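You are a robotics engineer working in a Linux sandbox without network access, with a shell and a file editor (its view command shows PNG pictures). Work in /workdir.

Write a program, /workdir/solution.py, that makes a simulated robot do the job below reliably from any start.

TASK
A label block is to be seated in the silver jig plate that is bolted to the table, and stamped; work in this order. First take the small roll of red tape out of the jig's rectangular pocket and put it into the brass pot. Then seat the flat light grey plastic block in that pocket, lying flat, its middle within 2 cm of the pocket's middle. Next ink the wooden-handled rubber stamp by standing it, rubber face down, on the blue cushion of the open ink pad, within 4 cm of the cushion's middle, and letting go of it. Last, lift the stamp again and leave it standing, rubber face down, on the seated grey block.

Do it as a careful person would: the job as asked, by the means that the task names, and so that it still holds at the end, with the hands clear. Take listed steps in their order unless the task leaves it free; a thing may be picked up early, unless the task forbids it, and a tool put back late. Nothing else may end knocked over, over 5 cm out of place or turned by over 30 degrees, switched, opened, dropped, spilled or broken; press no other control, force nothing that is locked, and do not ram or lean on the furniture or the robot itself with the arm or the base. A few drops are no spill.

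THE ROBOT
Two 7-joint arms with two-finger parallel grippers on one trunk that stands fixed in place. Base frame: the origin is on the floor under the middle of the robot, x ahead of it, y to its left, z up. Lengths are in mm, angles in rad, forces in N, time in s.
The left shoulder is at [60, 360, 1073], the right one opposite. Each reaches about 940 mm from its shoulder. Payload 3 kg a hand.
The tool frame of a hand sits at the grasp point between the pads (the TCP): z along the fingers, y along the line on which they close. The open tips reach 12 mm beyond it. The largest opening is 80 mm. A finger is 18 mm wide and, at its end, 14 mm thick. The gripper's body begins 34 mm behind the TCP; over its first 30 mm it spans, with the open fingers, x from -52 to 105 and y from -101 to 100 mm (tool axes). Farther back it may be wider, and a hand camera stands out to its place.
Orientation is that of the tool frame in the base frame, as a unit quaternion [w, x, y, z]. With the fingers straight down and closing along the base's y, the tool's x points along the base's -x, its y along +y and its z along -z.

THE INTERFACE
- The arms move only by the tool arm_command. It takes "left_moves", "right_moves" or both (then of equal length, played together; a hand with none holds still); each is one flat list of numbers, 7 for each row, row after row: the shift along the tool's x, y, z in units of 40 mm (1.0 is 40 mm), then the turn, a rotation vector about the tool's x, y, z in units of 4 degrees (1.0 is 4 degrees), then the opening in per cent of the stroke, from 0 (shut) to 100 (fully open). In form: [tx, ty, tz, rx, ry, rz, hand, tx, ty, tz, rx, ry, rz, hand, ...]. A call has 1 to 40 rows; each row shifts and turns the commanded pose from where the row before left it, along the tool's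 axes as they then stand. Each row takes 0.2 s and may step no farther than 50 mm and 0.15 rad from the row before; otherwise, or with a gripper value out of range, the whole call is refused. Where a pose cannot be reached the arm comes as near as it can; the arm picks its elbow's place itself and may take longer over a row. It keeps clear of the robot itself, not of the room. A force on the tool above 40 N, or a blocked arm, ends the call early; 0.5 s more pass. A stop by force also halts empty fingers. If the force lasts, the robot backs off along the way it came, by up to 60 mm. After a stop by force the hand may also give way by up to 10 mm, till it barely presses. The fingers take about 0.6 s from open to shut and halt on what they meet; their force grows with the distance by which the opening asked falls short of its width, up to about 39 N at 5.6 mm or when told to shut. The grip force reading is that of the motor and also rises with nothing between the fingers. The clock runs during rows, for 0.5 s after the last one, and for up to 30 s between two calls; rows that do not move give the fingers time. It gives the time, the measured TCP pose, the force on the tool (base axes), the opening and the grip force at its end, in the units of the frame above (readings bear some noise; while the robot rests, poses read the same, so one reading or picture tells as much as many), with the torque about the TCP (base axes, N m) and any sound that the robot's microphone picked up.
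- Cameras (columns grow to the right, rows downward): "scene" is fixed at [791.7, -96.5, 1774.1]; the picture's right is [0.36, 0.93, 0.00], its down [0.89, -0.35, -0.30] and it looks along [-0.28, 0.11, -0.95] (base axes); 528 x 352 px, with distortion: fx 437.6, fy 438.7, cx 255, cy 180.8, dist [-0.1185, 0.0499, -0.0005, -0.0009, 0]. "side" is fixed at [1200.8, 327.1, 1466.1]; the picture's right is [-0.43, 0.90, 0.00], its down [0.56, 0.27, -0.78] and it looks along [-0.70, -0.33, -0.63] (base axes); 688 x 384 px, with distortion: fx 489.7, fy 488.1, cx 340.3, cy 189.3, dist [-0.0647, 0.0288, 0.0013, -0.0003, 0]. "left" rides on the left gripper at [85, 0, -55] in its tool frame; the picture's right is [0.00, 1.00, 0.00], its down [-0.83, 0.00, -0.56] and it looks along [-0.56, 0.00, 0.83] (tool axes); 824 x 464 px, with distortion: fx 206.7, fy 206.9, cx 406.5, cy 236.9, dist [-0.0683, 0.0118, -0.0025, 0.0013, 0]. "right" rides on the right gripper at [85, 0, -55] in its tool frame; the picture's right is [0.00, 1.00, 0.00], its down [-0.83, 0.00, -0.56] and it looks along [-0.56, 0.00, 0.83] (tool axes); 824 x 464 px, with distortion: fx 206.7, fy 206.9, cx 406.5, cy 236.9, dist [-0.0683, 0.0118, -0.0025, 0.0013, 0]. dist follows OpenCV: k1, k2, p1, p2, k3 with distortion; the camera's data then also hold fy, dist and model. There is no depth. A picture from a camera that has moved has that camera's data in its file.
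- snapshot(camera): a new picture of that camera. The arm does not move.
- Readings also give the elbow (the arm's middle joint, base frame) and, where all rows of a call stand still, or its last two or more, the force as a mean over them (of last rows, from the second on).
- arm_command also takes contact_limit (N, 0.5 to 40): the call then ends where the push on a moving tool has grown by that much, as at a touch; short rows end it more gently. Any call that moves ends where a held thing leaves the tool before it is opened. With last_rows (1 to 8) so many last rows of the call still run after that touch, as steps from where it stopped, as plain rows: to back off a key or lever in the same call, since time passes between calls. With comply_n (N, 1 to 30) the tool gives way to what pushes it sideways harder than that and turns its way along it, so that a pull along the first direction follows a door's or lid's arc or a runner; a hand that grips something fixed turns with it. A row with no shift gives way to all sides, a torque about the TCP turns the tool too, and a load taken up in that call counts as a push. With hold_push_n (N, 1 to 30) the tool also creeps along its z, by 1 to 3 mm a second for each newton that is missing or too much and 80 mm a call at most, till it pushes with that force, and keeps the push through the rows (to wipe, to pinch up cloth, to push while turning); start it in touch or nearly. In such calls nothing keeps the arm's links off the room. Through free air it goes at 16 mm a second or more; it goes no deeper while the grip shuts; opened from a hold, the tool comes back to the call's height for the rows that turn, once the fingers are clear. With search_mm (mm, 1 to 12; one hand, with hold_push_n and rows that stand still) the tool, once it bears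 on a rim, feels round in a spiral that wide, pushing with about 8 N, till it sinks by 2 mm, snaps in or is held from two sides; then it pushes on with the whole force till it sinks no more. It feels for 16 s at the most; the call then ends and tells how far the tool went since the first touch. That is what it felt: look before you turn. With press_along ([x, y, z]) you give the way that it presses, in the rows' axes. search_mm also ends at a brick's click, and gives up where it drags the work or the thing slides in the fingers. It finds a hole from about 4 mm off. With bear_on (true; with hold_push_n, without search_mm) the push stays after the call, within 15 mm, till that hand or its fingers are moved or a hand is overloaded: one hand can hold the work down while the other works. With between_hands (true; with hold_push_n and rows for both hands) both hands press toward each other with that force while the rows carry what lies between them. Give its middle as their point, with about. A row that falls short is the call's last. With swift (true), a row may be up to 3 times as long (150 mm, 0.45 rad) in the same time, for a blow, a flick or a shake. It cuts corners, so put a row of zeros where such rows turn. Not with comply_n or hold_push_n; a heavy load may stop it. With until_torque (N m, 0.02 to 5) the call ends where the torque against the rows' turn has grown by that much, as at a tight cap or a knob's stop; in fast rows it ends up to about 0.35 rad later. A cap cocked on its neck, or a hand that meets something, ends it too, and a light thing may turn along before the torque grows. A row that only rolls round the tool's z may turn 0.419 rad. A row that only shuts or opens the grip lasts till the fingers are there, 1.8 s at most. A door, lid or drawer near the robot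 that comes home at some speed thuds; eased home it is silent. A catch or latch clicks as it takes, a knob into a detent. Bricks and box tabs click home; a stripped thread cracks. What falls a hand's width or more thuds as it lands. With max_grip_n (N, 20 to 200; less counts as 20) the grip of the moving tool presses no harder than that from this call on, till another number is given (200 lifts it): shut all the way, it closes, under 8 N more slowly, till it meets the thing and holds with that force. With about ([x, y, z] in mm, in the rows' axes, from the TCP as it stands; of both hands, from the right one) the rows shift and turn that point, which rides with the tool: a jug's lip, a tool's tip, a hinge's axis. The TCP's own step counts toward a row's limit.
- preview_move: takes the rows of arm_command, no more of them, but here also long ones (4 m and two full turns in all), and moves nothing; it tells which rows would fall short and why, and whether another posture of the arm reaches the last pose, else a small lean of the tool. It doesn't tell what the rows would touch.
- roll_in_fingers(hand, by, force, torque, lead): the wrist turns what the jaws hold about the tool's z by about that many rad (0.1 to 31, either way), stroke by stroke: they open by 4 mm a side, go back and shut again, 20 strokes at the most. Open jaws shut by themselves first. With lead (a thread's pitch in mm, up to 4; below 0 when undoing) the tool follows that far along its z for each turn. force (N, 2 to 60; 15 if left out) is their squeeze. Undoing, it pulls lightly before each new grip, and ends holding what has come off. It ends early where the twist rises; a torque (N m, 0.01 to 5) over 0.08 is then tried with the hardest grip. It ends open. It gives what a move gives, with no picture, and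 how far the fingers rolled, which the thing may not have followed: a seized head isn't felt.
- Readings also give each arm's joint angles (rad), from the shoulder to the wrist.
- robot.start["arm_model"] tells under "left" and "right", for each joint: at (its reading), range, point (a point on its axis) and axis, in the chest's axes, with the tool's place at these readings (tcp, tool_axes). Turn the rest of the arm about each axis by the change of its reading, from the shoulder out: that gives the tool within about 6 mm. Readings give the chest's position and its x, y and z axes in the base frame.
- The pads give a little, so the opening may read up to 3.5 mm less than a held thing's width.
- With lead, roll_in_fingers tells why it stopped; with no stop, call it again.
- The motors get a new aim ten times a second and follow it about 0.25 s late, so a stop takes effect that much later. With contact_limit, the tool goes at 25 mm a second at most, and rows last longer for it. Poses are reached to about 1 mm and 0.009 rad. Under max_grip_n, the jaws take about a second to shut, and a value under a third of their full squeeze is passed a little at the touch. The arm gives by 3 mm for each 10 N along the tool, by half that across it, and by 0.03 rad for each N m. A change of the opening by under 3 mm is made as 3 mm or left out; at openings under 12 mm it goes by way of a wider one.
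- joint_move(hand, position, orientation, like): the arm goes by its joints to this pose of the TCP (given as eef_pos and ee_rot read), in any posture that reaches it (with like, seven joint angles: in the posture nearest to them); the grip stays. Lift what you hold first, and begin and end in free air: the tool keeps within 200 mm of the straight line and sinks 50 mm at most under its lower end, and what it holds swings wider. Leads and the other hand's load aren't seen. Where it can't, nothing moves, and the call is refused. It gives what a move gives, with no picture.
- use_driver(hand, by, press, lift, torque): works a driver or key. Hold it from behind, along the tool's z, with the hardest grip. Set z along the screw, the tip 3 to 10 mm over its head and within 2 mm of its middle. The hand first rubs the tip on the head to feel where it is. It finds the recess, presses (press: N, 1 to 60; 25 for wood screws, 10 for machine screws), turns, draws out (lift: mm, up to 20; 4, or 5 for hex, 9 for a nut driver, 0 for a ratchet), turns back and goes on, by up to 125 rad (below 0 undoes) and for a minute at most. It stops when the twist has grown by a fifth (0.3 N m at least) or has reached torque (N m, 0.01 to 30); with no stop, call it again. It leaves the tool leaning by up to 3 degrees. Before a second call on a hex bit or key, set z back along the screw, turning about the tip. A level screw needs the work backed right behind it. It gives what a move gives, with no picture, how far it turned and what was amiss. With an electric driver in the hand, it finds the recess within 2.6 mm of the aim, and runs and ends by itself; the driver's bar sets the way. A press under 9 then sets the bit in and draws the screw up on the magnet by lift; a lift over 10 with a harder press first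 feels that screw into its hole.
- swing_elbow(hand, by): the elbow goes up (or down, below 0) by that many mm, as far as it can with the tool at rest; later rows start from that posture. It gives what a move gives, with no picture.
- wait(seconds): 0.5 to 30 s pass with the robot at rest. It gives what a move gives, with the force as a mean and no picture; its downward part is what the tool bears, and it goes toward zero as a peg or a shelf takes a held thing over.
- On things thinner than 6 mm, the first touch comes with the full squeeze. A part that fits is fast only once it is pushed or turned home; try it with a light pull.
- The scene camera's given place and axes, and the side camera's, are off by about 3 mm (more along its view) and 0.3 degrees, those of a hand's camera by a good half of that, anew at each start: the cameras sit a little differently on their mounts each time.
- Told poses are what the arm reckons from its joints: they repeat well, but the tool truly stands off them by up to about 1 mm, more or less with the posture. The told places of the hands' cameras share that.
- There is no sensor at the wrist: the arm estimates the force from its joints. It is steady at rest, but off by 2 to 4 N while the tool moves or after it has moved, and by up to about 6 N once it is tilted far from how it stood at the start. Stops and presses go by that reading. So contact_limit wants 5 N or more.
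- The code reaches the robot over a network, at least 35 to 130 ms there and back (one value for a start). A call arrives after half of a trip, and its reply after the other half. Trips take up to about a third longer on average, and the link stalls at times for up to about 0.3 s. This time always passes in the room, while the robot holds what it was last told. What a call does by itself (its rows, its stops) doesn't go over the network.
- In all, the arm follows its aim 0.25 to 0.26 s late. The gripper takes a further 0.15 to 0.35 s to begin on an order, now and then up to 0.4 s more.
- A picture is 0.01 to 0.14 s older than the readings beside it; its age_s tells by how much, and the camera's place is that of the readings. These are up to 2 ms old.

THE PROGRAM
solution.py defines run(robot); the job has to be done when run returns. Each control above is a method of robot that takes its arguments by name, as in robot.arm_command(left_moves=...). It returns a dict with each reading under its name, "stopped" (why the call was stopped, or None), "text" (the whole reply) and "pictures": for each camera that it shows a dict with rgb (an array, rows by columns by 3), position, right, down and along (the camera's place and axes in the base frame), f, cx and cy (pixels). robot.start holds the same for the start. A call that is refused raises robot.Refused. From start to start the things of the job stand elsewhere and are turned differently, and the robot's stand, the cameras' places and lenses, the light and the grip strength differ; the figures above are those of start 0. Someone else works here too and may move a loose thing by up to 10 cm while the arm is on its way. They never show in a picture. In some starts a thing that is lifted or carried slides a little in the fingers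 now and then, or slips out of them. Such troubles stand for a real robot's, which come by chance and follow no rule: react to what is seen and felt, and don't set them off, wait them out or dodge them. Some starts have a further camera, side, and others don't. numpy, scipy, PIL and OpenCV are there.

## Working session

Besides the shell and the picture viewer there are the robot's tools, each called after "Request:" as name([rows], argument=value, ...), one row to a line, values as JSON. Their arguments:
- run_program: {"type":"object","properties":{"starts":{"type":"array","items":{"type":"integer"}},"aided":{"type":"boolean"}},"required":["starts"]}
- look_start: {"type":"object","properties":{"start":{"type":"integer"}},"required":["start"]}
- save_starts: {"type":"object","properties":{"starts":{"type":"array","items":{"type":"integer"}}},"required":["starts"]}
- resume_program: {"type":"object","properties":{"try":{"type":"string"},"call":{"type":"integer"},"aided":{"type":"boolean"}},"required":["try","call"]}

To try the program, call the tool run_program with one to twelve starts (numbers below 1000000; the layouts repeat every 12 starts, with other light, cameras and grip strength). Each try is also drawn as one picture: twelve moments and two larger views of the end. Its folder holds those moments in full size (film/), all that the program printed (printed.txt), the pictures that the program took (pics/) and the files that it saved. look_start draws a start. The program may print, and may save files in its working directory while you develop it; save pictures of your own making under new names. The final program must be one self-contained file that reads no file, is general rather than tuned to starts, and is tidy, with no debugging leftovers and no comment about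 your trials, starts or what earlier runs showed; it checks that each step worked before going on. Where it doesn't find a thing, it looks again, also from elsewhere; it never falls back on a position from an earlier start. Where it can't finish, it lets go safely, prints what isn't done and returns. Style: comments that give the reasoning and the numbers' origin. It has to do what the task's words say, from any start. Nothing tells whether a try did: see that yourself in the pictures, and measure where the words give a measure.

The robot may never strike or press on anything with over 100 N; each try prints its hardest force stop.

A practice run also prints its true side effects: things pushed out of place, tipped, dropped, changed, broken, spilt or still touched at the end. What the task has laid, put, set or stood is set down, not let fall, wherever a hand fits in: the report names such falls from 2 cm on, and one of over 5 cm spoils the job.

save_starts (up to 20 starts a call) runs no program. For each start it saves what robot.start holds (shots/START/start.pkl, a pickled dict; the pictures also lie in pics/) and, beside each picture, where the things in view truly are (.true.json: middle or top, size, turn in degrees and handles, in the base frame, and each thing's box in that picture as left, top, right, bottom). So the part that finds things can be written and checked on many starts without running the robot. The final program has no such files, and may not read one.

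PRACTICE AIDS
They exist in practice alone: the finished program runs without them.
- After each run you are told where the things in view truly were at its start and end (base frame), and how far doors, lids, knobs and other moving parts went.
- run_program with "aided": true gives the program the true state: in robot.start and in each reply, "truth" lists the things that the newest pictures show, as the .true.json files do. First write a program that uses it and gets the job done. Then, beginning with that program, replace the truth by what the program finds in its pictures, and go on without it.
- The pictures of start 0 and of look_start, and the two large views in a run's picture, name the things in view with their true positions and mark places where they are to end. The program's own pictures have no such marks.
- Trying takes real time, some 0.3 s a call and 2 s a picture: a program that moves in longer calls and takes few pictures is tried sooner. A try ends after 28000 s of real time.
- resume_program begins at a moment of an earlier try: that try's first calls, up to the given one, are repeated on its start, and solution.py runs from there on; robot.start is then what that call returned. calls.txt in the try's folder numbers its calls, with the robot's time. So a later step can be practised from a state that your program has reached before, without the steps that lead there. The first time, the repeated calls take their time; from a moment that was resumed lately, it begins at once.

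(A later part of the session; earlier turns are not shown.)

```bash
cd /workdir; ls; ls runs/033_start2003 runs/033_start2003/pics; cat runs/033_start2003/log.txt | head -50; wc -l src/*.py
```

```text
build.py
cls.py
data.py
dev
ed.py
geo.py
grid.py
lg.sh
mc.sh
mont.py
off.py
pics
runs
shots
solution.py
src
start0
summ.py
t_dbg.py
t_plan.py
t_scene.py
runs/033_start2003:
calls.pkl
calls.txt
film
film.png
log.txt
pics
pics.pkl
printed.txt
solution.py

runs/033_start2003/pics:
000_left.json
000_left.png
000_right.json
000_right.png
000_scene.json
000_scene.png
000_side.json
000_side.png
001_scene.json
001_scene.png
003_right.json
003_right.png
008_left.json
008_left.png
012_scene.json
012_scene.png
013_right.json
013_right.png
014_left.json
014_left.png
015_scene.json
015_scene.png
016_scene.json
016_scene.png
017_scene.json
017_scene.png
018_scene.json
018_scene.png
019_scene.json
019_scene.png
020_scene.json
020_scene.png
021_scene.json
021_scene.png
022_scene.json
022_scene.png
023_scene.json
023_scene.png
024_scene.json
024_scene.png
      true tape [ 717. -239.  799.] yaw -150 tilt 0  [1]
      true pot [729. 170. 820.] yaw -166 tilt 0  [1]
      true block [647. -63. 786.] yaw -90 tilt 0  [1]
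      true jig [ 710. -250.  790.] yaw -90 tilt 0  [1]
      true stamp [873.  -9. 819.] yaw -127 tilt 0  [1]
      true pad [648. 276. 794.] yaw 0 tilt 0  [1]
    see[12] MISSING ['pad', 'jig', 'block', 'pot', 'tape', 'stamp']
  > survey [12] t=13
    see[13] MISSING ['pad', 'jig', 'block', 'pot', 'tape', 'stamp']
A setback: the pad and the jig and the block and the pot and the tape and the stamp cannot be found.
  > survey [13] t=13
    see[14] MISSING ['pad', 'jig', 'block', 'pot', 'tape', 'stamp']
A setback: the pad and the jig and the block and the pot and the tape and the stamp cannot be found.
  > survey [14] t=13
    see[15] MISSING ['pad', 'jig', 'block', 'pot', 'tape', 'stamp']
A setback: the pad and the jig and the block and the pot and the tape and the stamp cannot be found.
  > survey [15] t=13
    see[16] MISSING ['pad', 'jig', 'block', 'pot', 'tape', 'stamp']
A setback: the pad and the jig and the block and the pot and the tape and the stamp cannot be found.
  > survey [16] t=13
    see[17] MISSING ['pad', 'jig', 'block', 'pot', 'tape', 'stamp']
A setback: the pad and the jig and the block and the pot and the tape and the stamp cannot be found.
  > survey [17] t=13
    see[18] MISSING ['pad', 'jig', 'block', 'pot', 'tape', 'stamp']
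A setback: the pad and the jig and the block and the pot and the tape and the stamp cannot be found.
  > survey [18] t=13
    see[19] MISSING ['pad', 'jig', 'block', 'pot', 'tape', 'stamp']
A setback: the pad and the jig and the block and the pot and the tape and the stamp cannot be found.
  > survey [19] t=13
    see[20] MISSING ['pad', 'jig', 'block', 'pot', 'tape', 'stamp']
A setback: the pad and the jig and the block and the pot and the tape and the stamp cannot be found.
  > survey [20] t=13
    see[21] MISSING ['pad', 'jig', 'block', 'pot', 'tape', 'stamp']
A setback: the pad and the jig and the block and the pot and the tape and the stamp cannot be found.
  > survey [21] t=13
    see[22] MISSING ['pad', 'jig', 'block', 'pot', 'tape', 'stamp']
A setback: the pad and the jig and the block and the pot and the tape and the stamp cannot be found.
Not done: putting the tape into the pot; seating the block in the jig; inking the stamp; standing the stamp on the block.
END t 13.0 calls 22 cpu 27
   122 src/a_head.py
   217 src/b_vision.py
   366 src/c_bench.py
   352 src/d_arm.py
   285 src/e_plan.py
   590 src/f_job.py
    93 src/z_debug.py
  2025 total
```

```bash
cd /workdir; cat src/a_head.py src/b_vision.py
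```

```text
"""Tape into the pot, block into the jig, ink the stamp, stand it on the block.

Lengths are in mm and angles in degrees, in the robot's base frame.  The sizes
of the things were measured on pictures of them and by touching them; where
they stand is found anew in the pictures, and again before each grip.
"""
import contextlib
import functools
import itertools
import math

import cv2
import numpy as np
from scipy.ndimage import binary_fill_holes
from scipy.optimize import minimize
from scipy.spatial.transform import Rotation

UP = np.array([0.0, 0.0, 1.0])
TABLE = 780.0                    # the bench top above the floor
TALLEST = 145.0                  # the spindle, the tallest thing on it, is 138 high
JIG = (170.0, 125.0, 15.0)       # length, width, height of the rim
POCKET = (124.0, 84.0, 10.0)     # length, width, height of the floor
BLOCK = (120.0, 80.0, 12.0)
CUSHION = (96.0, 58.0, 14.0)
PAD = (110.0, 144.0, 16.0)       # the open case: the lid lies beside the cushion
TAPE_RADIUS, TAPE_WIDTH = 31.0, 19.0
POT_RADIUS, POT_HEIGHT, POT_FLOOR = 42.0, 80.0, 4.0
KNOB = 62.0                      # the middle of the stamp's knob above its rubber


def turn(axis, angle):
    c, s = math.cos(math.radians(angle)), math.sin(math.radians(angle))
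    return np.array({'x': ((1, 0, 0), (0, c, -s), (0, s, c)),
                     'y': ((c, 0, s), (0, 1, 0), (-s, 0, c)),
                     'z': ((c, -s, 0), (s, c, 0), (0, 0, 1))}[axis])


def heading(angle):
    return np.array([np.cos(np.radians(angle)), np.sin(np.radians(angle)), 0.0])


def bearing(vector):
    return math.degrees(math.atan2(vector[1], vector[0]))


def wrap(angle, period=360.0):
    return (angle + period / 2) % period - period / 2


def apart(a, b):
    """Distance on the level."""
    return float(np.hypot(a[0] - b[0], a[1] - b[1]))


def lattice(xs, ys, zs):
    return np.array(list(itertools.product(xs, ys, zs)), float)


def box(length, width, low, high, y=0.0):
    return lattice((-length / 2, length / 2), (y - width / 2, y + width / 2), (low, high))


def lathe(*rings):
    """A convex body of revolution, from (radius, height) pairs."""
    return np.array([radius * heading(angle) + z * UP
                     for radius, z in rings for angle in range(0, 360, 15)])


# Each shape is a list of convex parts.  The origin is in the middle of the
# underside, except for the tape, which has it in its centre.  What is carried
# has its points so close together that no other thing fits between them.
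SHAPES = {
    'tape': [lathe((TAPE_RADIUS, -TAPE_WIDTH / 2), (TAPE_RADIUS, TAPE_WIDTH / 2))],
    'pot': [lathe((33.5, 0), (POT_RADIUS, POT_HEIGHT))],
    'stamp': [box(62, 32, 0, 17), lathe((6.5, 16), (6.5, 34)),
              lathe((6.5, 34), (13.5, 53), (15.5, 60), (12, 71), (2, 76))],
    'pad': [box(PAD[0], PAD[1], 0, PAD[2], y=36.5)],
    'block': [lattice(np.linspace(-0.5, 0.5, 7) * BLOCK[0], np.linspace(-0.5, 0.5, 5) * BLOCK[1], (0, BLOCK[2]))],
    'jig': [box(JIG[0], JIG[1], 0, JIG[2])],
}
# What the cameras pick out of the flat things is their upper face alone.
FACES = {**SHAPES,
         'stamp': [box(60, 29, 12, 16), *SHAPES['stamp'][1:]],
         'pad': [box(CUSHION[0], CUSHION[1], CUSHION[2], CUSHION[2])],
         'block': [box(BLOCK[0], BLOCK[1], BLOCK[2], BLOCK[2])],
         'jig': [box(JIG[0], JIG[1], JIG[2], JIG[2])]}
# These may show the thing's colour or not: one side of the stamp bears a grey label.
FRINGES = {'stamp': [box(61, 31, 4, 16)]}


class Thing:
    """A thing at a pose.  `doubt` is how far off that pose may be."""

    def __init__(self, name, at, axes, doubt=0.0):
        self.name, self.at, self.axes, self.doubt = name, np.array(at, float), axes, doubt

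    @property
    def yaw(self):
        return bearing(self.axes[:, 0])

    @property
    def upright(self):
        return abs(self.axes[2, 2]) > 0.9

    def parts(self, shapes=SHAPES):
        return [part @ self.axes.T + self.at for part in shapes.get(self.name, ())]

    def local(self, point):
        return (np.asarray(point) - self.at) @ self.axes

    def covers(self, point, size, margin=0.0):
        x, y, _ = self.local([point[0], point[1], self.at[2]])
        return abs(x) < size[0] / 2 + margin and abs(y) < size[1] / 2 + margin


class Setback(Exception):
    """A step did not go as planned; the job goes on from a fresh look."""


class Slip(Setback):
    """What was held has left the fingers."""


# ---------------------------------------------------------------- pictures

def disc(radius):
    size = 2 * max(int(round(radius)), 1) + 1
    return cv2.getStructuringElement(cv2.MORPH_ELLIPSE, (size, size))


def opened(mask, radius):
    return cv2.morphologyEx(mask.astype(np.uint8), cv2.MORPH_OPEN, disc(radius)) > 0


def closed(mask, radius):
    return cv2.morphologyEx(mask.astype(np.uint8), cv2.MORPH_CLOSE, disc(radius)) > 0


def grown(mask, radius):
    return cv2.dilate(mask.astype(np.uint8), disc(radius)) > 0


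def paint(shape, outlines):
    """A mask of the convex hulls of sets of pixel positions."""
    mask = np.zeros(shape, np.uint8)
    for points in outlines:
        hull = cv2.convexHull(np.round(np.clip(points, -4000, 4000) * 16).astype(np.int32))
        cv2.fillConvexPoly(mask, hull, 1, cv2.LINE_8, 4)
    return mask


class View:
    """A picture without its lens distortion, sorted into colours."""

    BORDER = 30  # straightening pushes the picture's corners outward

    def __init__(self, picture, own_parts=()):
        self.at = np.array(picture['position'], float)
        self.axes = np.array([picture[key] for key in ('right', 'down', 'along')], float)
        lens = np.array([[picture['f'], 0, picture['cx']],
                         [0, picture.get('fy', picture['f']), picture['cy']], [0, 0, 1]])
        self.lens = lens + [[0, 0, self.BORDER], [0, 0, self.BORDER], [0, 0, 0]]
        raw = np.asarray(picture['rgb'], np.float32)
        self.shape = tuple(side + 2 * self.BORDER for side in raw.shape[:2])
        maps = cv2.initUndistortRectifyMap(lens, np.array(picture.get('dist', [0.0] * 5)), None,
                                           self.lens, self.shape[::-1], cv2.CV_32FC1)
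        rgb = cv2.remap(raw, *maps, cv2.INTER_LINEAR, borderMode=cv2.BORDER_REPLICATE)
        self.seen = cv2.remap(np.ones(raw.shape[:2], np.uint8), *maps, cv2.INTER_NEAREST) > 0
        self.sort_colours(cv2.GaussianBlur(rgb, (0, 0), 0.6))
        if len(own_parts):
            self.seen &= ~grown(self.outline(own_parts), 3)

    def sort_colours(self, rgb):
        """Colours are logs of red and blue over green, which shading leaves alone."""
        log = np.log(rgb + 4)
        red, blue = log[..., 0] - log[..., 1], log[..., 2] - log[..., 1]
        self.light = rgb[..., 1]
        clipped = rgb.max(axis=2) > 249
        # The floor and the robot are grey, so the commonest bright colour is the cast.
        bright = self.seen & (self.light > 70) & ~clipped
        cast = np.array([0.04, -0.06])
        for radius in (0.12, 0.08, 0.05, 0.04):
            near = bright & (np.hypot(red - cast[0], blue - cast[1]) < radius)
            if near.any():
                cast = np.array([np.median(red[near]), np.median(blue[near])])
        red, yellow = red - cast[0], cast[1] - blue
        self.table = (red > 0.07) & (red < 0.42) & (yellow < 0.8 * red)
        self.grey = (np.hypot(red, yellow) < 0.09) | (rgb.min(axis=2) > 215)
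        # Blur spreads the tape's strong red over a dark ground: its outline is where that has halved.
        excess = rgb[..., 0] - rgb[..., 1]
        self.colour = {
            'tape': (red > 0.42) & (yellow < 0.5 * red) & (excess > 0.5 * cv2.dilate(excess, disc(3))),
            'pot': (yellow > 0.35) & (red > 0.1 * yellow) & (red < 0.42 * yellow),
            'stamp': (yellow > 0.18) & (red > 0.42 * yellow) & (red < 1.1 * yellow),
            'pad': (yellow < -0.2) & (red < -0.08),
        }

    def depth(self, points):
        return (points - self.at) @ self.axes[2]

    def project(self, points):
        local = (points - self.at) @ self.axes.T @ self.lens.T
        return local[..., :2] / np.maximum(local[..., 2:], 1.0)

    def at_height(self, pixel, z):
        """Where the ray through a pixel meets a level, or None."""
        ray = np.linalg.solve(self.lens, [pixel[0], pixel[1], 1.0]) @ self.axes
        run = (z - self.at[2]) / ray[2]
        return self.at + run * ray if run > 0 else None

    def sample(self, image, points):
        """The image's values where a grid of points appears, 0 outside."""
        pixels = self.project(points).astype(np.float32)
        pixels[self.depth(points) < 5] = -9
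        return cv2.remap(image.astype(np.float32), pixels, None, cv2.INTER_LINEAR)

    def outline(self, parts):
        return paint(self.shape, [self.project(part) for part in parts]) > 0

    def grain(self, point):
        """The width of one pixel on a level face at that point."""
        offset = point - self.at
        distance = np.linalg.norm(offset)
        slant = distance / max(abs(offset[2]), 1.0)
        return distance * np.sqrt(slant) / self.lens[0, 0]


def fit(view, weight, posed, units, size=160):
    """Move a shape till its outline holds the most weight.

    `posed` turns a vector of changes into a Thing, and `units` are the first
    steps.  The picture is enlarged to `size` pixels across the shape, so that
    the outline settles on fractions of a pixel.
    """
    pixels = view.project(np.vstack(posed(np.zeros(len(units))).parts(FACES)))
    low, high = pixels.min(axis=0), pixels.max(axis=0)
    span = max(high - low) + 4
    scale, corner = size / span, low - 0.4 * span
    width, height = np.ceil((high - low + 0.8 * span) * scale).astype(int)
    crop = cv2.warpAffine(weight, np.column_stack([np.eye(2), -corner]) * scale, (width, height))

    def loss(steps):
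        thing = posed(steps * units)
        face, fringe = [paint(crop.shape, [(view.project(part) - corner) * scale for part in parts])
                        for parts in (thing.parts(FACES), thing.parts(FRINGES))]
        return -float(np.dot(crop.ravel(), (face | fringe & (crop > 0)).ravel())) / scale ** 2

    steps = np.zeros(len(units))
    for stride in (1.0, 0.3):
        simplex = steps + np.vstack([np.zeros(len(units)), stride * np.eye(len(units))])
        best = minimize(loss, steps, method='Nelder-Mead', options={
            'initial_simplex': simplex, 'xatol': 0.02, 'fatol': np.inf, 'maxfev': 200})
        steps = best.x
    return posed(steps * units), -best.fun


def sliding(thing):
    """The poses of a thing that is shifted and turned on what it stands on."""
    def posed(change):
        axes = turn('z', change[2]) @ thing.axes if len(change) > 2 else thing.axes
        return Thing(thing.name, thing.at + [change[0], change[1], 0.0], axes)
    return posed


def centroid(mask):
    moments = cv2.moments(mask.astype(np.uint8), True)
    return np.array([moments['m10'], moments['m01']]) / max(moments['m00'], 1.0)


class Patch:
    """A patch of one thing's colour, to be explained by a pose of that thing."""

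    def __init__(self, view, name, mask):
        self.view, self.name = view, name
        hull = paint(view.shape, [np.argwhere(mask)[:, ::-1]]) > 0
        # Of a convex thing the bore, or what stands in or on it, counts too.
        self.mask = (hull if len(FACES[name]) == 1 else binary_fill_holes(mask)) & view.seen
        self.middle = centroid(self.mask)
        # Other coloured things may stand in front, so they count neither way; nor does the stamp's white label.
        others = np.any([opened(other, 2) for other in view.colour.values()], axis=0)
        self.clear = view.seen & (self.mask | ~others)
        self.open = self.clear & (self.mask | ~(hull & view.grey))
        self.weight = cv2.GaussianBlur((self.mask - 0.5).astype(np.float32) * self.open, (0, 0), 1.5)

    def overlap(self, thing):
        outline = (self.view.outline(thing.parts(FACES)) & self.open
                   | self.view.outline(thing.parts(FRINGES)) & self.mask)
        return (outline & self.mask).sum() / max((outline | self.mask).sum(), 1)

    def in_sight(self, thing):
        """The share of the thing's outline that is inside the picture and that nothing hides."""
        outline = self.view.outline(thing.parts(FACES))
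        pixels = self.view.project(np.vstack(thing.parts(FACES))).astype(np.float32)
        framed = paint(self.view.shape, [pixels]).sum() / max(cv2.contourArea(cv2.convexHull(pixels)), 1)
        return min(framed, 1.0) * (outline & self.clear).sum() / max(outline.sum(), 1)

    def explain(self, guesses, units):
        """Fit the two likeliest guesses; gives the better and its overlap with the patch."""
        def gain(thing):
            return self.weight[self.view.outline(thing.parts(FACES))].sum()
        fits = [fit(self.view, self.weight, sliding(guess), np.array(units))
                for guess in sorted(guesses, key=gain, reverse=True)[:2]]
        thing = max(fits, key=lambda found: found[1])[0]
        return thing, self.overlap(thing)


def patches(view, name, *also):
    """The masks of the larger patches of a thing's colour, the largest first."""
    mask = np.any([view.colour[key] for key in (name, *also)], axis=0) & view.seen
    if name == 'stamp':  # the tape's core and the pot's fringe have the colour of wood
        mask &= ~closed(opened(view.colour['tape'], 1), 8) & ~grown(opened(view.colour['pot'], 2), 2)
    mask = opened(mask, 1)
    count, labels, stats, _ = cv2.connectedComponentsWithStats(grown(mask, 2).astype(np.uint8))
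    for label in 1 + np.argsort(-stats[1:, cv2.CC_STAT_AREA])[:12]:
        patch = mask & (labels == label)
        if patch.sum() >= 30:
            yield patch


def fit_plate(view, guess):
    """Settle the jig's or the block's upper face on its bright outline.

    The weight is brightness less its local mean, so only outlines count and
    a bright neighbour or the floor behind doesn't draw the face away.
    """
    for blur in (6.0, 2.0):  # mm: first to catch the outline, then to be exact
        inside = view.outline(guess.parts(FACES)) & view.seen
        around = grown(inside, 20) & view.table & view.seen
        if inside.sum() < 50 or around.sum() < 50:
            return None
        dark, pale = np.median(view.light[around]), np.percentile(view.light[inside], 35)
        level = np.clip((view.light - dark) / max(pale - dark, 20.0), 0, 1)
        seen = view.seen.astype(np.float32)
        sigma = max(blur * view.lens[0, 0] / view.depth(guess.at), 1.0)
        fine, broad = [cv2.GaussianBlur(level * seen, (0, 0), s) / (cv2.GaussianBlur(seen, (0, 0), s) + 1e-3)
                       for s in (0.5 * sigma, 1.5 * sigma)]
        guess, _ = fit(view, (fine - broad) * seen, sliding(guess), np.array([blur, blur, blur / 2]), 360)
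    return guess
```

```bash
cd /workdir; cat src/c_bench.py
```

```text
# ---------------------------------------------------------------- the bench

# In the order in which they are looked for: the later ones may rest on the earlier.
NAMES = ('pad', 'jig', 'block', 'pot', 'tape', 'stamp')
WORK_RADIUS = 1100.0  # neither arm gets farther from the robot's middle
SHIFT = 130.0         # the other worker may move a thing by 100 mm, and pictures err
CELL = 5.0            # the maps' cells
MARGIN = 9.0          # the hand's least clearance: a picture's error and the maps' coarseness
TIGHT = 1.0           # the same where nothing else works; a brush then ends the move, by touch
# The maps cover all that the arms can reach, to either side.
CORNER = np.array([-500.0, -1300.0])
GRID = np.stack(np.meshgrid(np.arange(CORNER[0], 1200, CELL), np.arange(CORNER[1], 1300, CELL),
                            [0.0], indexing='ij'), axis=-1)[:, :, 0]


def cells(points):
    """Map positions of points, as (column, row) like the pixels of a picture."""
    return ((np.asarray(points)[..., :2] - CORNER) / CELL)[..., ::-1]


def on_map(chart, points):
    index = np.round(cells(points)).astype(int)
    return chart[np.clip(index[..., 1], 0, chart.shape[0] - 1),
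                 np.clip(index[..., 0], 0, chart.shape[1] - 1)]


def footprint(parts):
    return paint(GRID.shape[:2], [cells(part) for part in parts]) > 0


def inset(mask):
    """For each cell of a mask, the distance to the nearest cell outside it."""
    return cv2.distanceTransform(mask.astype(np.uint8), cv2.DIST_L2, 5) * CELL


class Bench:
    """What is known of the bench and of the things on it."""

    def __init__(self):
        self.things = {}
        self.extent = np.ones(GRID.shape[:2], bool)  # the top, and 50 mm more before its front edge
        self.top = self.inside = self.bare = None
        self.fixtures = []              # (height, distance map) of all that isn't a known thing
        self.edge = self.inward = None  # a point of the front edge, and the way in from it
        self.margin = MARGIN

    # -- the top and its front edge

    @staticmethod
    def stretch(views):
        """The points of the largest stretch of the top's red-brown colour."""
        coloured = np.any([view.sample(view.table & view.seen, GRID + TABLE * UP) > 0.5
                           for view in views], axis=0)
        bare = opened(coloured, 2)
        count, labels, stats, _ = cv2.connectedComponentsWithStats(grown(bare, 8).astype(np.uint8))
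        if count < 2:
            raise Setback('the bench is not in sight')
        return GRID[bare & (labels == 1 + np.argmax(stats[1:, cv2.CC_STAT_AREA]))]

    def find_top(self, scene, others=()):
        """The top is the rectangle round that stretch.  Its front edge is taken from the scene
        camera, which is over the bench: from before it one also sees its front, in the same colour."""
        points = self.stretch([scene])
        nearest = points[np.argmin(np.linalg.norm(points, axis=1))]

        def straightness(angle):  # how much of the top lies along its front if that is the way in
            depth = points @ heading(angle)
            return np.sum(depth < np.percentile(depth, 0.1) + 15)

        self.inward = max(bearing(nearest) + np.arange(-45, 45, 0.5), key=straightness)
        frame = turn('z', self.inward)
        low, high = np.percentile(points @ frame, (0.05, 99.95), axis=0)
        self.edge = frame @ [low[0], (low[1] + high[1]) / 2, TABLE]
        self.fit_edge(scene, self.edge, (high[1] - low[1]) / 2, 25.0)
        frame = turn('z', self.inward)
        low, high = np.percentile(self.stretch([scene, *others]) @ frame, (0.05, 99.95), axis=0)
        low[0] = self.edge @ frame[:, 0] - 50
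        self.extent = footprint([(box(*(high - low)[:2], 0, 0) + (low + high) / 2) @ frame.T])
        self.trim_top()

    def trim_top(self):
        """Cut the map at the front edge as last seen: the scene camera alone may put it 10 mm off."""
        self.top = self.extent & (self.from_edge(GRID) > -CELL / 2)
        self.inside = inset(self.top)

    def fit_edge(self, view, near, span, slack):
        """Fit the front edge to where the top's colour ends; says whether it was seen."""
        inward, left = heading(self.inward), heading(self.inward + 90)
        foot = self.edge + left * ((near - self.edge) @ left)
        along, across = np.arange(-span, span, 4.0), np.arange(-slack, slack, 0.5)
        grid = foot + along[:, None, None] * left + across[None, :, None] * inward
        colour = view.sample(view.table, grid)
        # The best place for a step from 0 to 1 in each line across the edge.
        step = np.argmin(np.cumsum(colour - 0.5, axis=1), axis=1)
        good = ((view.sample(view.seen, grid).min(axis=1) > 0.5)
                & (colour[:, :8].mean(axis=1) < 0.2) & (colour[:, -8:].mean(axis=1) > 0.8))
        if good.sum() < 20:
            return False
        points = np.column_stack([along, across[step]])[good].astype(np.float32)
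        dx, dy, x, y = cv2.fitLine(points, cv2.DIST_WELSCH, 1.5, 0.001, 0.001).ravel()
        self.edge = foot + x * left + y * inward
        self.inward -= np.degrees(np.arctan(dy / dx))
        self.trim_top()
        return True

    def from_edge(self, points):
        return (points - self.edge) @ heading(self.inward)

    # -- the things

    def tape_in_pot(self):
        tape, pot = self.things.get('tape'), self.things.get('pot')
        return bool(tape and pot and apart(tape.at, pot.at) < POT_RADIUS)

    def support(self, name, point):
        """The height of what a thing at that place would rest on."""
        height = TABLE
        jig, pad, block, pot = (self.things.get(key) for key in ('jig', 'pad', 'block', 'pot'))
        if jig and jig.covers(point, JIG):
            height += POCKET[2] if jig.covers(point, POCKET) else JIG[2]
        if pad and pad.covers(point, CUSHION):
            height = TABLE + CUSHION[2]
        if block and name != 'block' and block.covers(point, BLOCK):
            height = block.at[2] + BLOCK[2]
        if pot and name == 'tape' and apart(pot.at, point) < POT_RADIUS:
            height = TABLE + POT_FLOOR
        return height

    def settle(self, patch, thing):
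        """Shift a guess till its outline is centred on the patch, resting on what is under it."""
        view, body = patch.view, np.vstack(SHAPES[thing.name]) @ thing.axes.T
        middle = (body.min(axis=0) + body.max(axis=0)) / 2
        for _ in range(3):  # the place tells the support, and the support the place
            floor = TABLE if thing.name in ('pot', 'pad') else self.support(thing.name, thing.at + middle)
            thing.at[2] = floor - body[:, 2].min()
            outline = view.outline(thing.parts(FACES)) & patch.open
            level = thing.at[2] + middle[2]
            seen, meant = view.at_height(patch.middle, level), view.at_height(centroid(outline), level)
            if outline.any() and seen is not None and meant is not None:
                thing.at += seen - meant
        return thing

    def guesses(self, patch, posture, yaws):
        """Poses of a thing in one posture whose outlines sit on the patch and are about its size."""
        name, face = patch.name, np.vstack(FACES[patch.name]) @ posture.T
        middle = (face.min(axis=0) + face.max(axis=0)) / 2
        point = patch.view.at_height(patch.middle, TABLE + middle[2] - min(face[:, 2].min(), 0.0))
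        if point is None or np.hypot(*point[:2]) > WORK_RADIUS or not on_map(grown(self.top, 6), point):
            return []
        guesses = [Thing(name, point - turn('z', yaw) @ middle, turn('z', yaw) @ posture) for yaw in yaws]
        sizes = [(patch.view.outline(guess.parts(FACES)) & patch.open).sum() for guess in guesses]
        if not 0.4 * min(sizes) < patch.mask.sum() < 2.5 * max(sizes):
            return []
        return [self.settle(patch, guess) for guess in guesses]

    def plausible(self, thing, within):
        """On the bench, not too far from where it was, and not the pot's side, which mirrors wood and red."""
        middle = np.vstack(thing.parts(FACES)).mean(axis=0)
        known, pot = self.things.get(thing.name), self.things.get('pot')
        return (on_map(self.top, middle) and (not known or apart(thing.at, known.at) < within)
                and (thing.name != 'stamp' or not pot or apart(middle, pot.at) > POT_RADIUS))

    def find_coloured(self, view, name, least, within):
        """The tape, pot, stamp or pad, if a pose of it overlaps a patch by at least that share."""
        level, half_turn, full_turn = np.eye(3), range(0, 180, 20), range(0, 360, 20)
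        postures = {'pot': [(level, [0])], 'pad': [(level, half_turn)],
                    'tape': [(level, [0]), (turn('x', 90), half_turn)],
                    # Fallen, it lies on a long side or leans on an end and the knob.
                    'stamp': [(level, half_turn), (turn('x', 91), full_turn),
                              (turn('y', 109), full_turn)]}[name]
        known = self.things.get(name)
        best, best_overlap = None, least
        # The tape in the pot hides much of the brass, so the two make one patch.
        for mask in patches(view, name, *['tape'] * (name == 'pot' and self.tape_in_pot())):
            patch = Patch(view, name, mask)
            if name == 'tape' and self.in_pot(patch):
                return Thing(name, self.things['pot'].at + (POT_FLOOR + TAPE_RADIUS) * UP, turn('x', 90))
            for posture, yaws in postures:
                guesses = best_overlap < 0.88 and self.guesses(patch, posture, yaws)
                if not guesses:
                    continue
                thing, overlap = patch.explain(guesses, (6.0, 6.0, 10.0) if len(yaws) > 1 else (6.0, 6.0))
                # From afar two postures can look alike: a change of posture has to be plain.
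                if thing.upright != (known.upright if known else True):
                    overlap -= 0.08
                if overlap > best_overlap and patch.in_sight(thing) > least - 0.1 and self.plausible(thing, within):
                    best, best_overlap = thing, overlap
        if best and name == 'pad':
            best = max(best, Thing(name, best.at, turn('z', 180) @ best.axes), key=lambda pad: self.lid_fits(view, pad))
        return best

    def lid_fits(self, view, pad):
        """The pad's lid is on the side where the bench is hidden, and stays there once that is known."""
        if 'pad' in self.things:
            return -abs(wrap(pad.yaw - self.things['pad'].yaw))
        lid = np.array([(x, y, 5) for x in range(-45, 50, 10) for y in range(45, 105, 10)]) @ pad.axes.T + pad.at
        return np.mean(view.sample(~view.table & ~view.colour['pot'], lid[None]) * on_map(self.top, lid))

    def in_pot(self, patch):
        """Whether the patch shows within the pot's mouth, and fills some of it."""
        pot = self.things.get('pot')
        if not pot or patch.view.depth(pot.at) < 50:
            return False
        mouth = patch.view.outline([lathe((POT_RADIUS + 3, POT_HEIGHT)) + pot.at])
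        return (patch.mask & mouth).sum() > max(0.9 * patch.mask.sum(), 0.04 * mouth.sum())

    def find_plate(self, view, name):
        """The jig or the block: a pale grey rectangle of its size with the bench around it."""
        length, width, height = JIG if name == 'jig' else BLOCK
        level = GRID + (TABLE + height) * UP
        seen = (view.sample(view.seen, level) > 0.5) & self.top
        table = (view.sample(view.table, level) > 0.5) & seen
        if table.sum() < 200:
            return None
        # Against the bench nearby the plates are twice as bright or more; glare and the pad's lid less.
        light = view.sample(view.light, level)
        total, count = [cv2.blur(values * table, (51, 51)) for values in (light, np.ones_like(light))]
        bright = light * count > 1.5 * total
        pale, table = bright & (view.sample(view.grey, level) > 0.5), table & ~bright
        others = [part for key, thing in self.things.items()
                  if key != name and key in ('jig', 'pad') for part in thing.parts()]
        seen &= ~footprint(others) & ~grown(view.sample(view.colour['tape'], level) > 0.5, 1)
        charts = [(np.where(pale, 1.0, -1.0 * table) * seen).astype(np.float32),
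                  (table & seen).astype(np.float32), seen.astype(np.float32)]
        best, best_score = None, 0.0
        for yaw in range(0, 180, 6):
            face, rim = [paint((53, 53), [cells(box(length + more, width + more, 0, 0) @ turn('z', yaw).T
                                                + np.append(CORNER + 26 * CELL, 0))]).astype(np.float32)
                         for more in (-5, 25)]
            rim -= face
            filled, framed, face_seen, rim_seen = [cv2.filter2D(charts[index], -1, kernel / kernel.sum())
                                                   for index, kernel in ((0, face), (1, rim), (2, face), (2, rim))]
            # A third of it may be hidden or overhang; what shows has to be right.
            right = (face_seen > 0.55) & (filled > 0.85 * face_seen) & (framed > 0.42 * rim_seen)
            score = (filled + 0.7 * framed) * right
            cell = np.unravel_index(np.argmax(score), score.shape)
            if score[cell] > best_score:
                best, best_score = Thing(name, GRID[cell] + TABLE * UP, turn('z', yaw)), score[cell]
        return best and fit_plate(view, best)

    def block_in_place(self, view):
        """Whether the block hides the bench where it is thought to lie, but for a rim of 4 mm."""
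        block = self.things['block']
        face = lattice(*[np.linspace(-0.5, 0.5, 15) * (side - 8) for side in BLOCK[:2]], [BLOCK[2]])
        face = face[None] @ block.axes.T + block.at
        return view.sample(view.table & view.seen, face).sum() < 0.05 * view.sample(view.seen, face).sum()

    def find_on_jig(self, view):
        """The block on the jig, grey on grey, seen from straight above: the rectangle of its size
        with the most edges along its sides and the fewest within.  The empty pocket looks much
        the same, so only a touch tells that the block is there."""
        jig, best, best_score = self.things['jig'], None, -np.inf
        span = np.arange(-150.0, 151.0)                 # a millimetre apart
        height = BLOCK[2] + (POCKET[2] + JIG[2]) / 2    # midway between seated and not
        square = np.stack(np.meshgrid(span, span, [height], indexing='ij'), axis=-1)[:, :, 0]
        sides = [np.full((int(across) + 1, int(along) - 8), -3 / across / along, np.float32)
                 for across, along in (BLOCK[:2], BLOCK[1::-1])]
        for kernel in sides:
            kernel[:5] = kernel[-5:] = 0
            kernel[[0, -1]] = 0.5 / kernel.shape[1]
        over_jig = np.abs(span) < 70
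        for yaw in jig.yaw + np.arange(0, 180, 1.5):
            grid = square @ turn('z', yaw).T + jig.at
            shade = cv2.GaussianBlur(view.sample(np.log(view.light + 4), grid), (0, 0), 0.8)
            # A faint edge counts nearly as much as a stark one, such as the jig's own outline.
            along, across = [np.tanh(np.abs(slope) / 0.015) for slope in np.gradient(shade)]
            score = cv2.filter2D(along, -1, sides[0]) + cv2.filter2D(across, -1, sides[1].T)
            score[~np.outer(over_jig, over_jig)] = -np.inf
            cell = np.unravel_index(np.argmax(score), score.shape)
            if score[cell] > best_score:
                best, best_score = Thing('block', (*grid[cell][:2], TABLE + JIG[2]), turn('z', yaw), 5.0), score[cell]
        return best

    def update(self, view, wanted, others=(), within=SHIFT):
        """Take in what a picture shows near where things were; gives those of the wanted that it doesn't.

        The others are seen in passing, often aslant or half hidden, so they
        count only where the picture is good and they have plainly moved.
        """
        missing = []
        for name in (name for name in NAMES if name in wanted or name in others):
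            least, reach = (0.65, within) if name in wanted else (0.8, SHIFT)
            if name in ('jig', 'block'):
                thing = self.find_plate(view, name)
            else:
                thing = self.find_coloured(view, name, least, reach)
            if not thing or not self.plausible(thing, reach):
                missing += [name] * (name in wanted)
                continue
            thing.doubt = 2 + 4 * view.grain(thing.at)
            known = self.things.get(name)
            moved = not known or apart(thing.at, known.at) > thing.doubt + known.doubt
            if name in wanted:  # a coarse sight that agrees with a fine one doesn't replace it
                take = moved or thing.upright != known.upright or thing.doubt < max(known.doubt, 10)
            else:
                take = known and moved and thing.upright == known.upright and thing.doubt < 15
            if take:
                if name == 'pot' and self.tape_in_pot():  # what is in it has gone along
                    self.things['tape'].at[:2] = thing.at[:2]
                self.things[name] = thing
        return missing

    # -- what is in the way

    def chart_fixtures(self, views, shoulders):
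        """Heights of what else stands on the bench.

        A place is free from that height up at which a camera sees the bench
        or a known thing through it.  Stretches under 45 mm wide that hide the
        bench (ports, scratches, the cord) are flat.
        """
        known = [part for thing in self.things.values() for part in thing.parts()]
        clear = [(view, (view.table | grown(view.outline(known), 3)) & view.seen) for view in views]
        self.fixtures, standing = [], self.inside > 20
        for height in (45.0, 70.0, 95.0, 120.0):
            free = np.any([view.sample(mask, GRID + (TABLE + height) * UP) > 0.5 for view, mask in clear], axis=0)
            standing = opened(standing & ~opened(free, 2), 4)
            self.fixtures.append((TABLE + min(height + 25, TALLEST), inset(~standing)))
        # Beside the bench nothing was measured, and a cabinet stands there: keep above 1080.
        beside = (self.from_edge(GRID) > -110) & (inset(~self.top) > 140)
        self.fixtures.append((1080.0, inset(~beside)))
        # The robot itself: each arm's column, and the beam that they stand on.
        self.fixtures += [(1140.0, inset(~footprint([lathe((80, 0)) + shoulder]))) for shoulder in shoulders]
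        self.fixtures.append((745.0, inset(~footprint([box(420, 1100, 0, 0)]))))
        self.bare = self.top & closed(views[0].sample(views[0].table & views[0].seen, GRID + TABLE * UP) > 0.5, 1)
        self.bare |= footprint(known) & self.top

    def obstacles(self, but=(), with_top=False):
        """The fixtures and all things but those named."""
        layers = self.fixtures + [(TABLE, inset(~self.top))] * with_top
        for name, thing in self.things.items():
            if name not in but:
                layers += [(part[:, 2].max(), inset(~footprint([part]))) for part in thing.parts()]
        return Obstacles(layers, self.margin)

    def all_round(self):
        """What the forearm has to keep off.  It never comes as low as the tape."""
        return self.obstacles(but=['tape'], with_top=True)

    def free_spots(self, name):
        """(cost, place) of bare places, 25 mm apart, to set a thing down on.  It needs 39 mm around it, and
        is better off with more, since the map errs.  On a crowded bench the block's top will do for the tape."""
        others = [part for key, thing in self.things.items() if key != name for part in thing.parts()]
        room = np.minimum(inset(self.bare & ~footprint(others)), self.inside - 20)[::5, ::5]
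        spots = [(3 * max(55 - more, 0), place + TABLE * UP)
                 for more, place in zip(room[room > 39], GRID[::5, ::5][room > 39])]
        return spots + [(40.0, self.things['block'].at + BLOCK[2] * UP)] * (name == 'tape')


class Obstacles:
    """Upright prisms, each given by its height and a map of the distance to it."""

    def __init__(self, layers, margin):
        self.margin = margin
        self.heights = np.array([height for height, _ in layers])
        self.maps = np.stack([chart for _, chart in layers], axis=-1)

    def clearance(self, points):
        above = np.maximum(points[:, 2:] - self.heights, 0)
        return float(np.hypot(on_map(self.maps, points), above).min())

    def lift(self, points, margin):
        """By how much the points must rise to pass over all that is within the margin."""
        needed = self.heights + margin - points[:, 2:]
        return np.max(needed, where=on_map(self.maps, points) < margin, initial=-np.inf)
```

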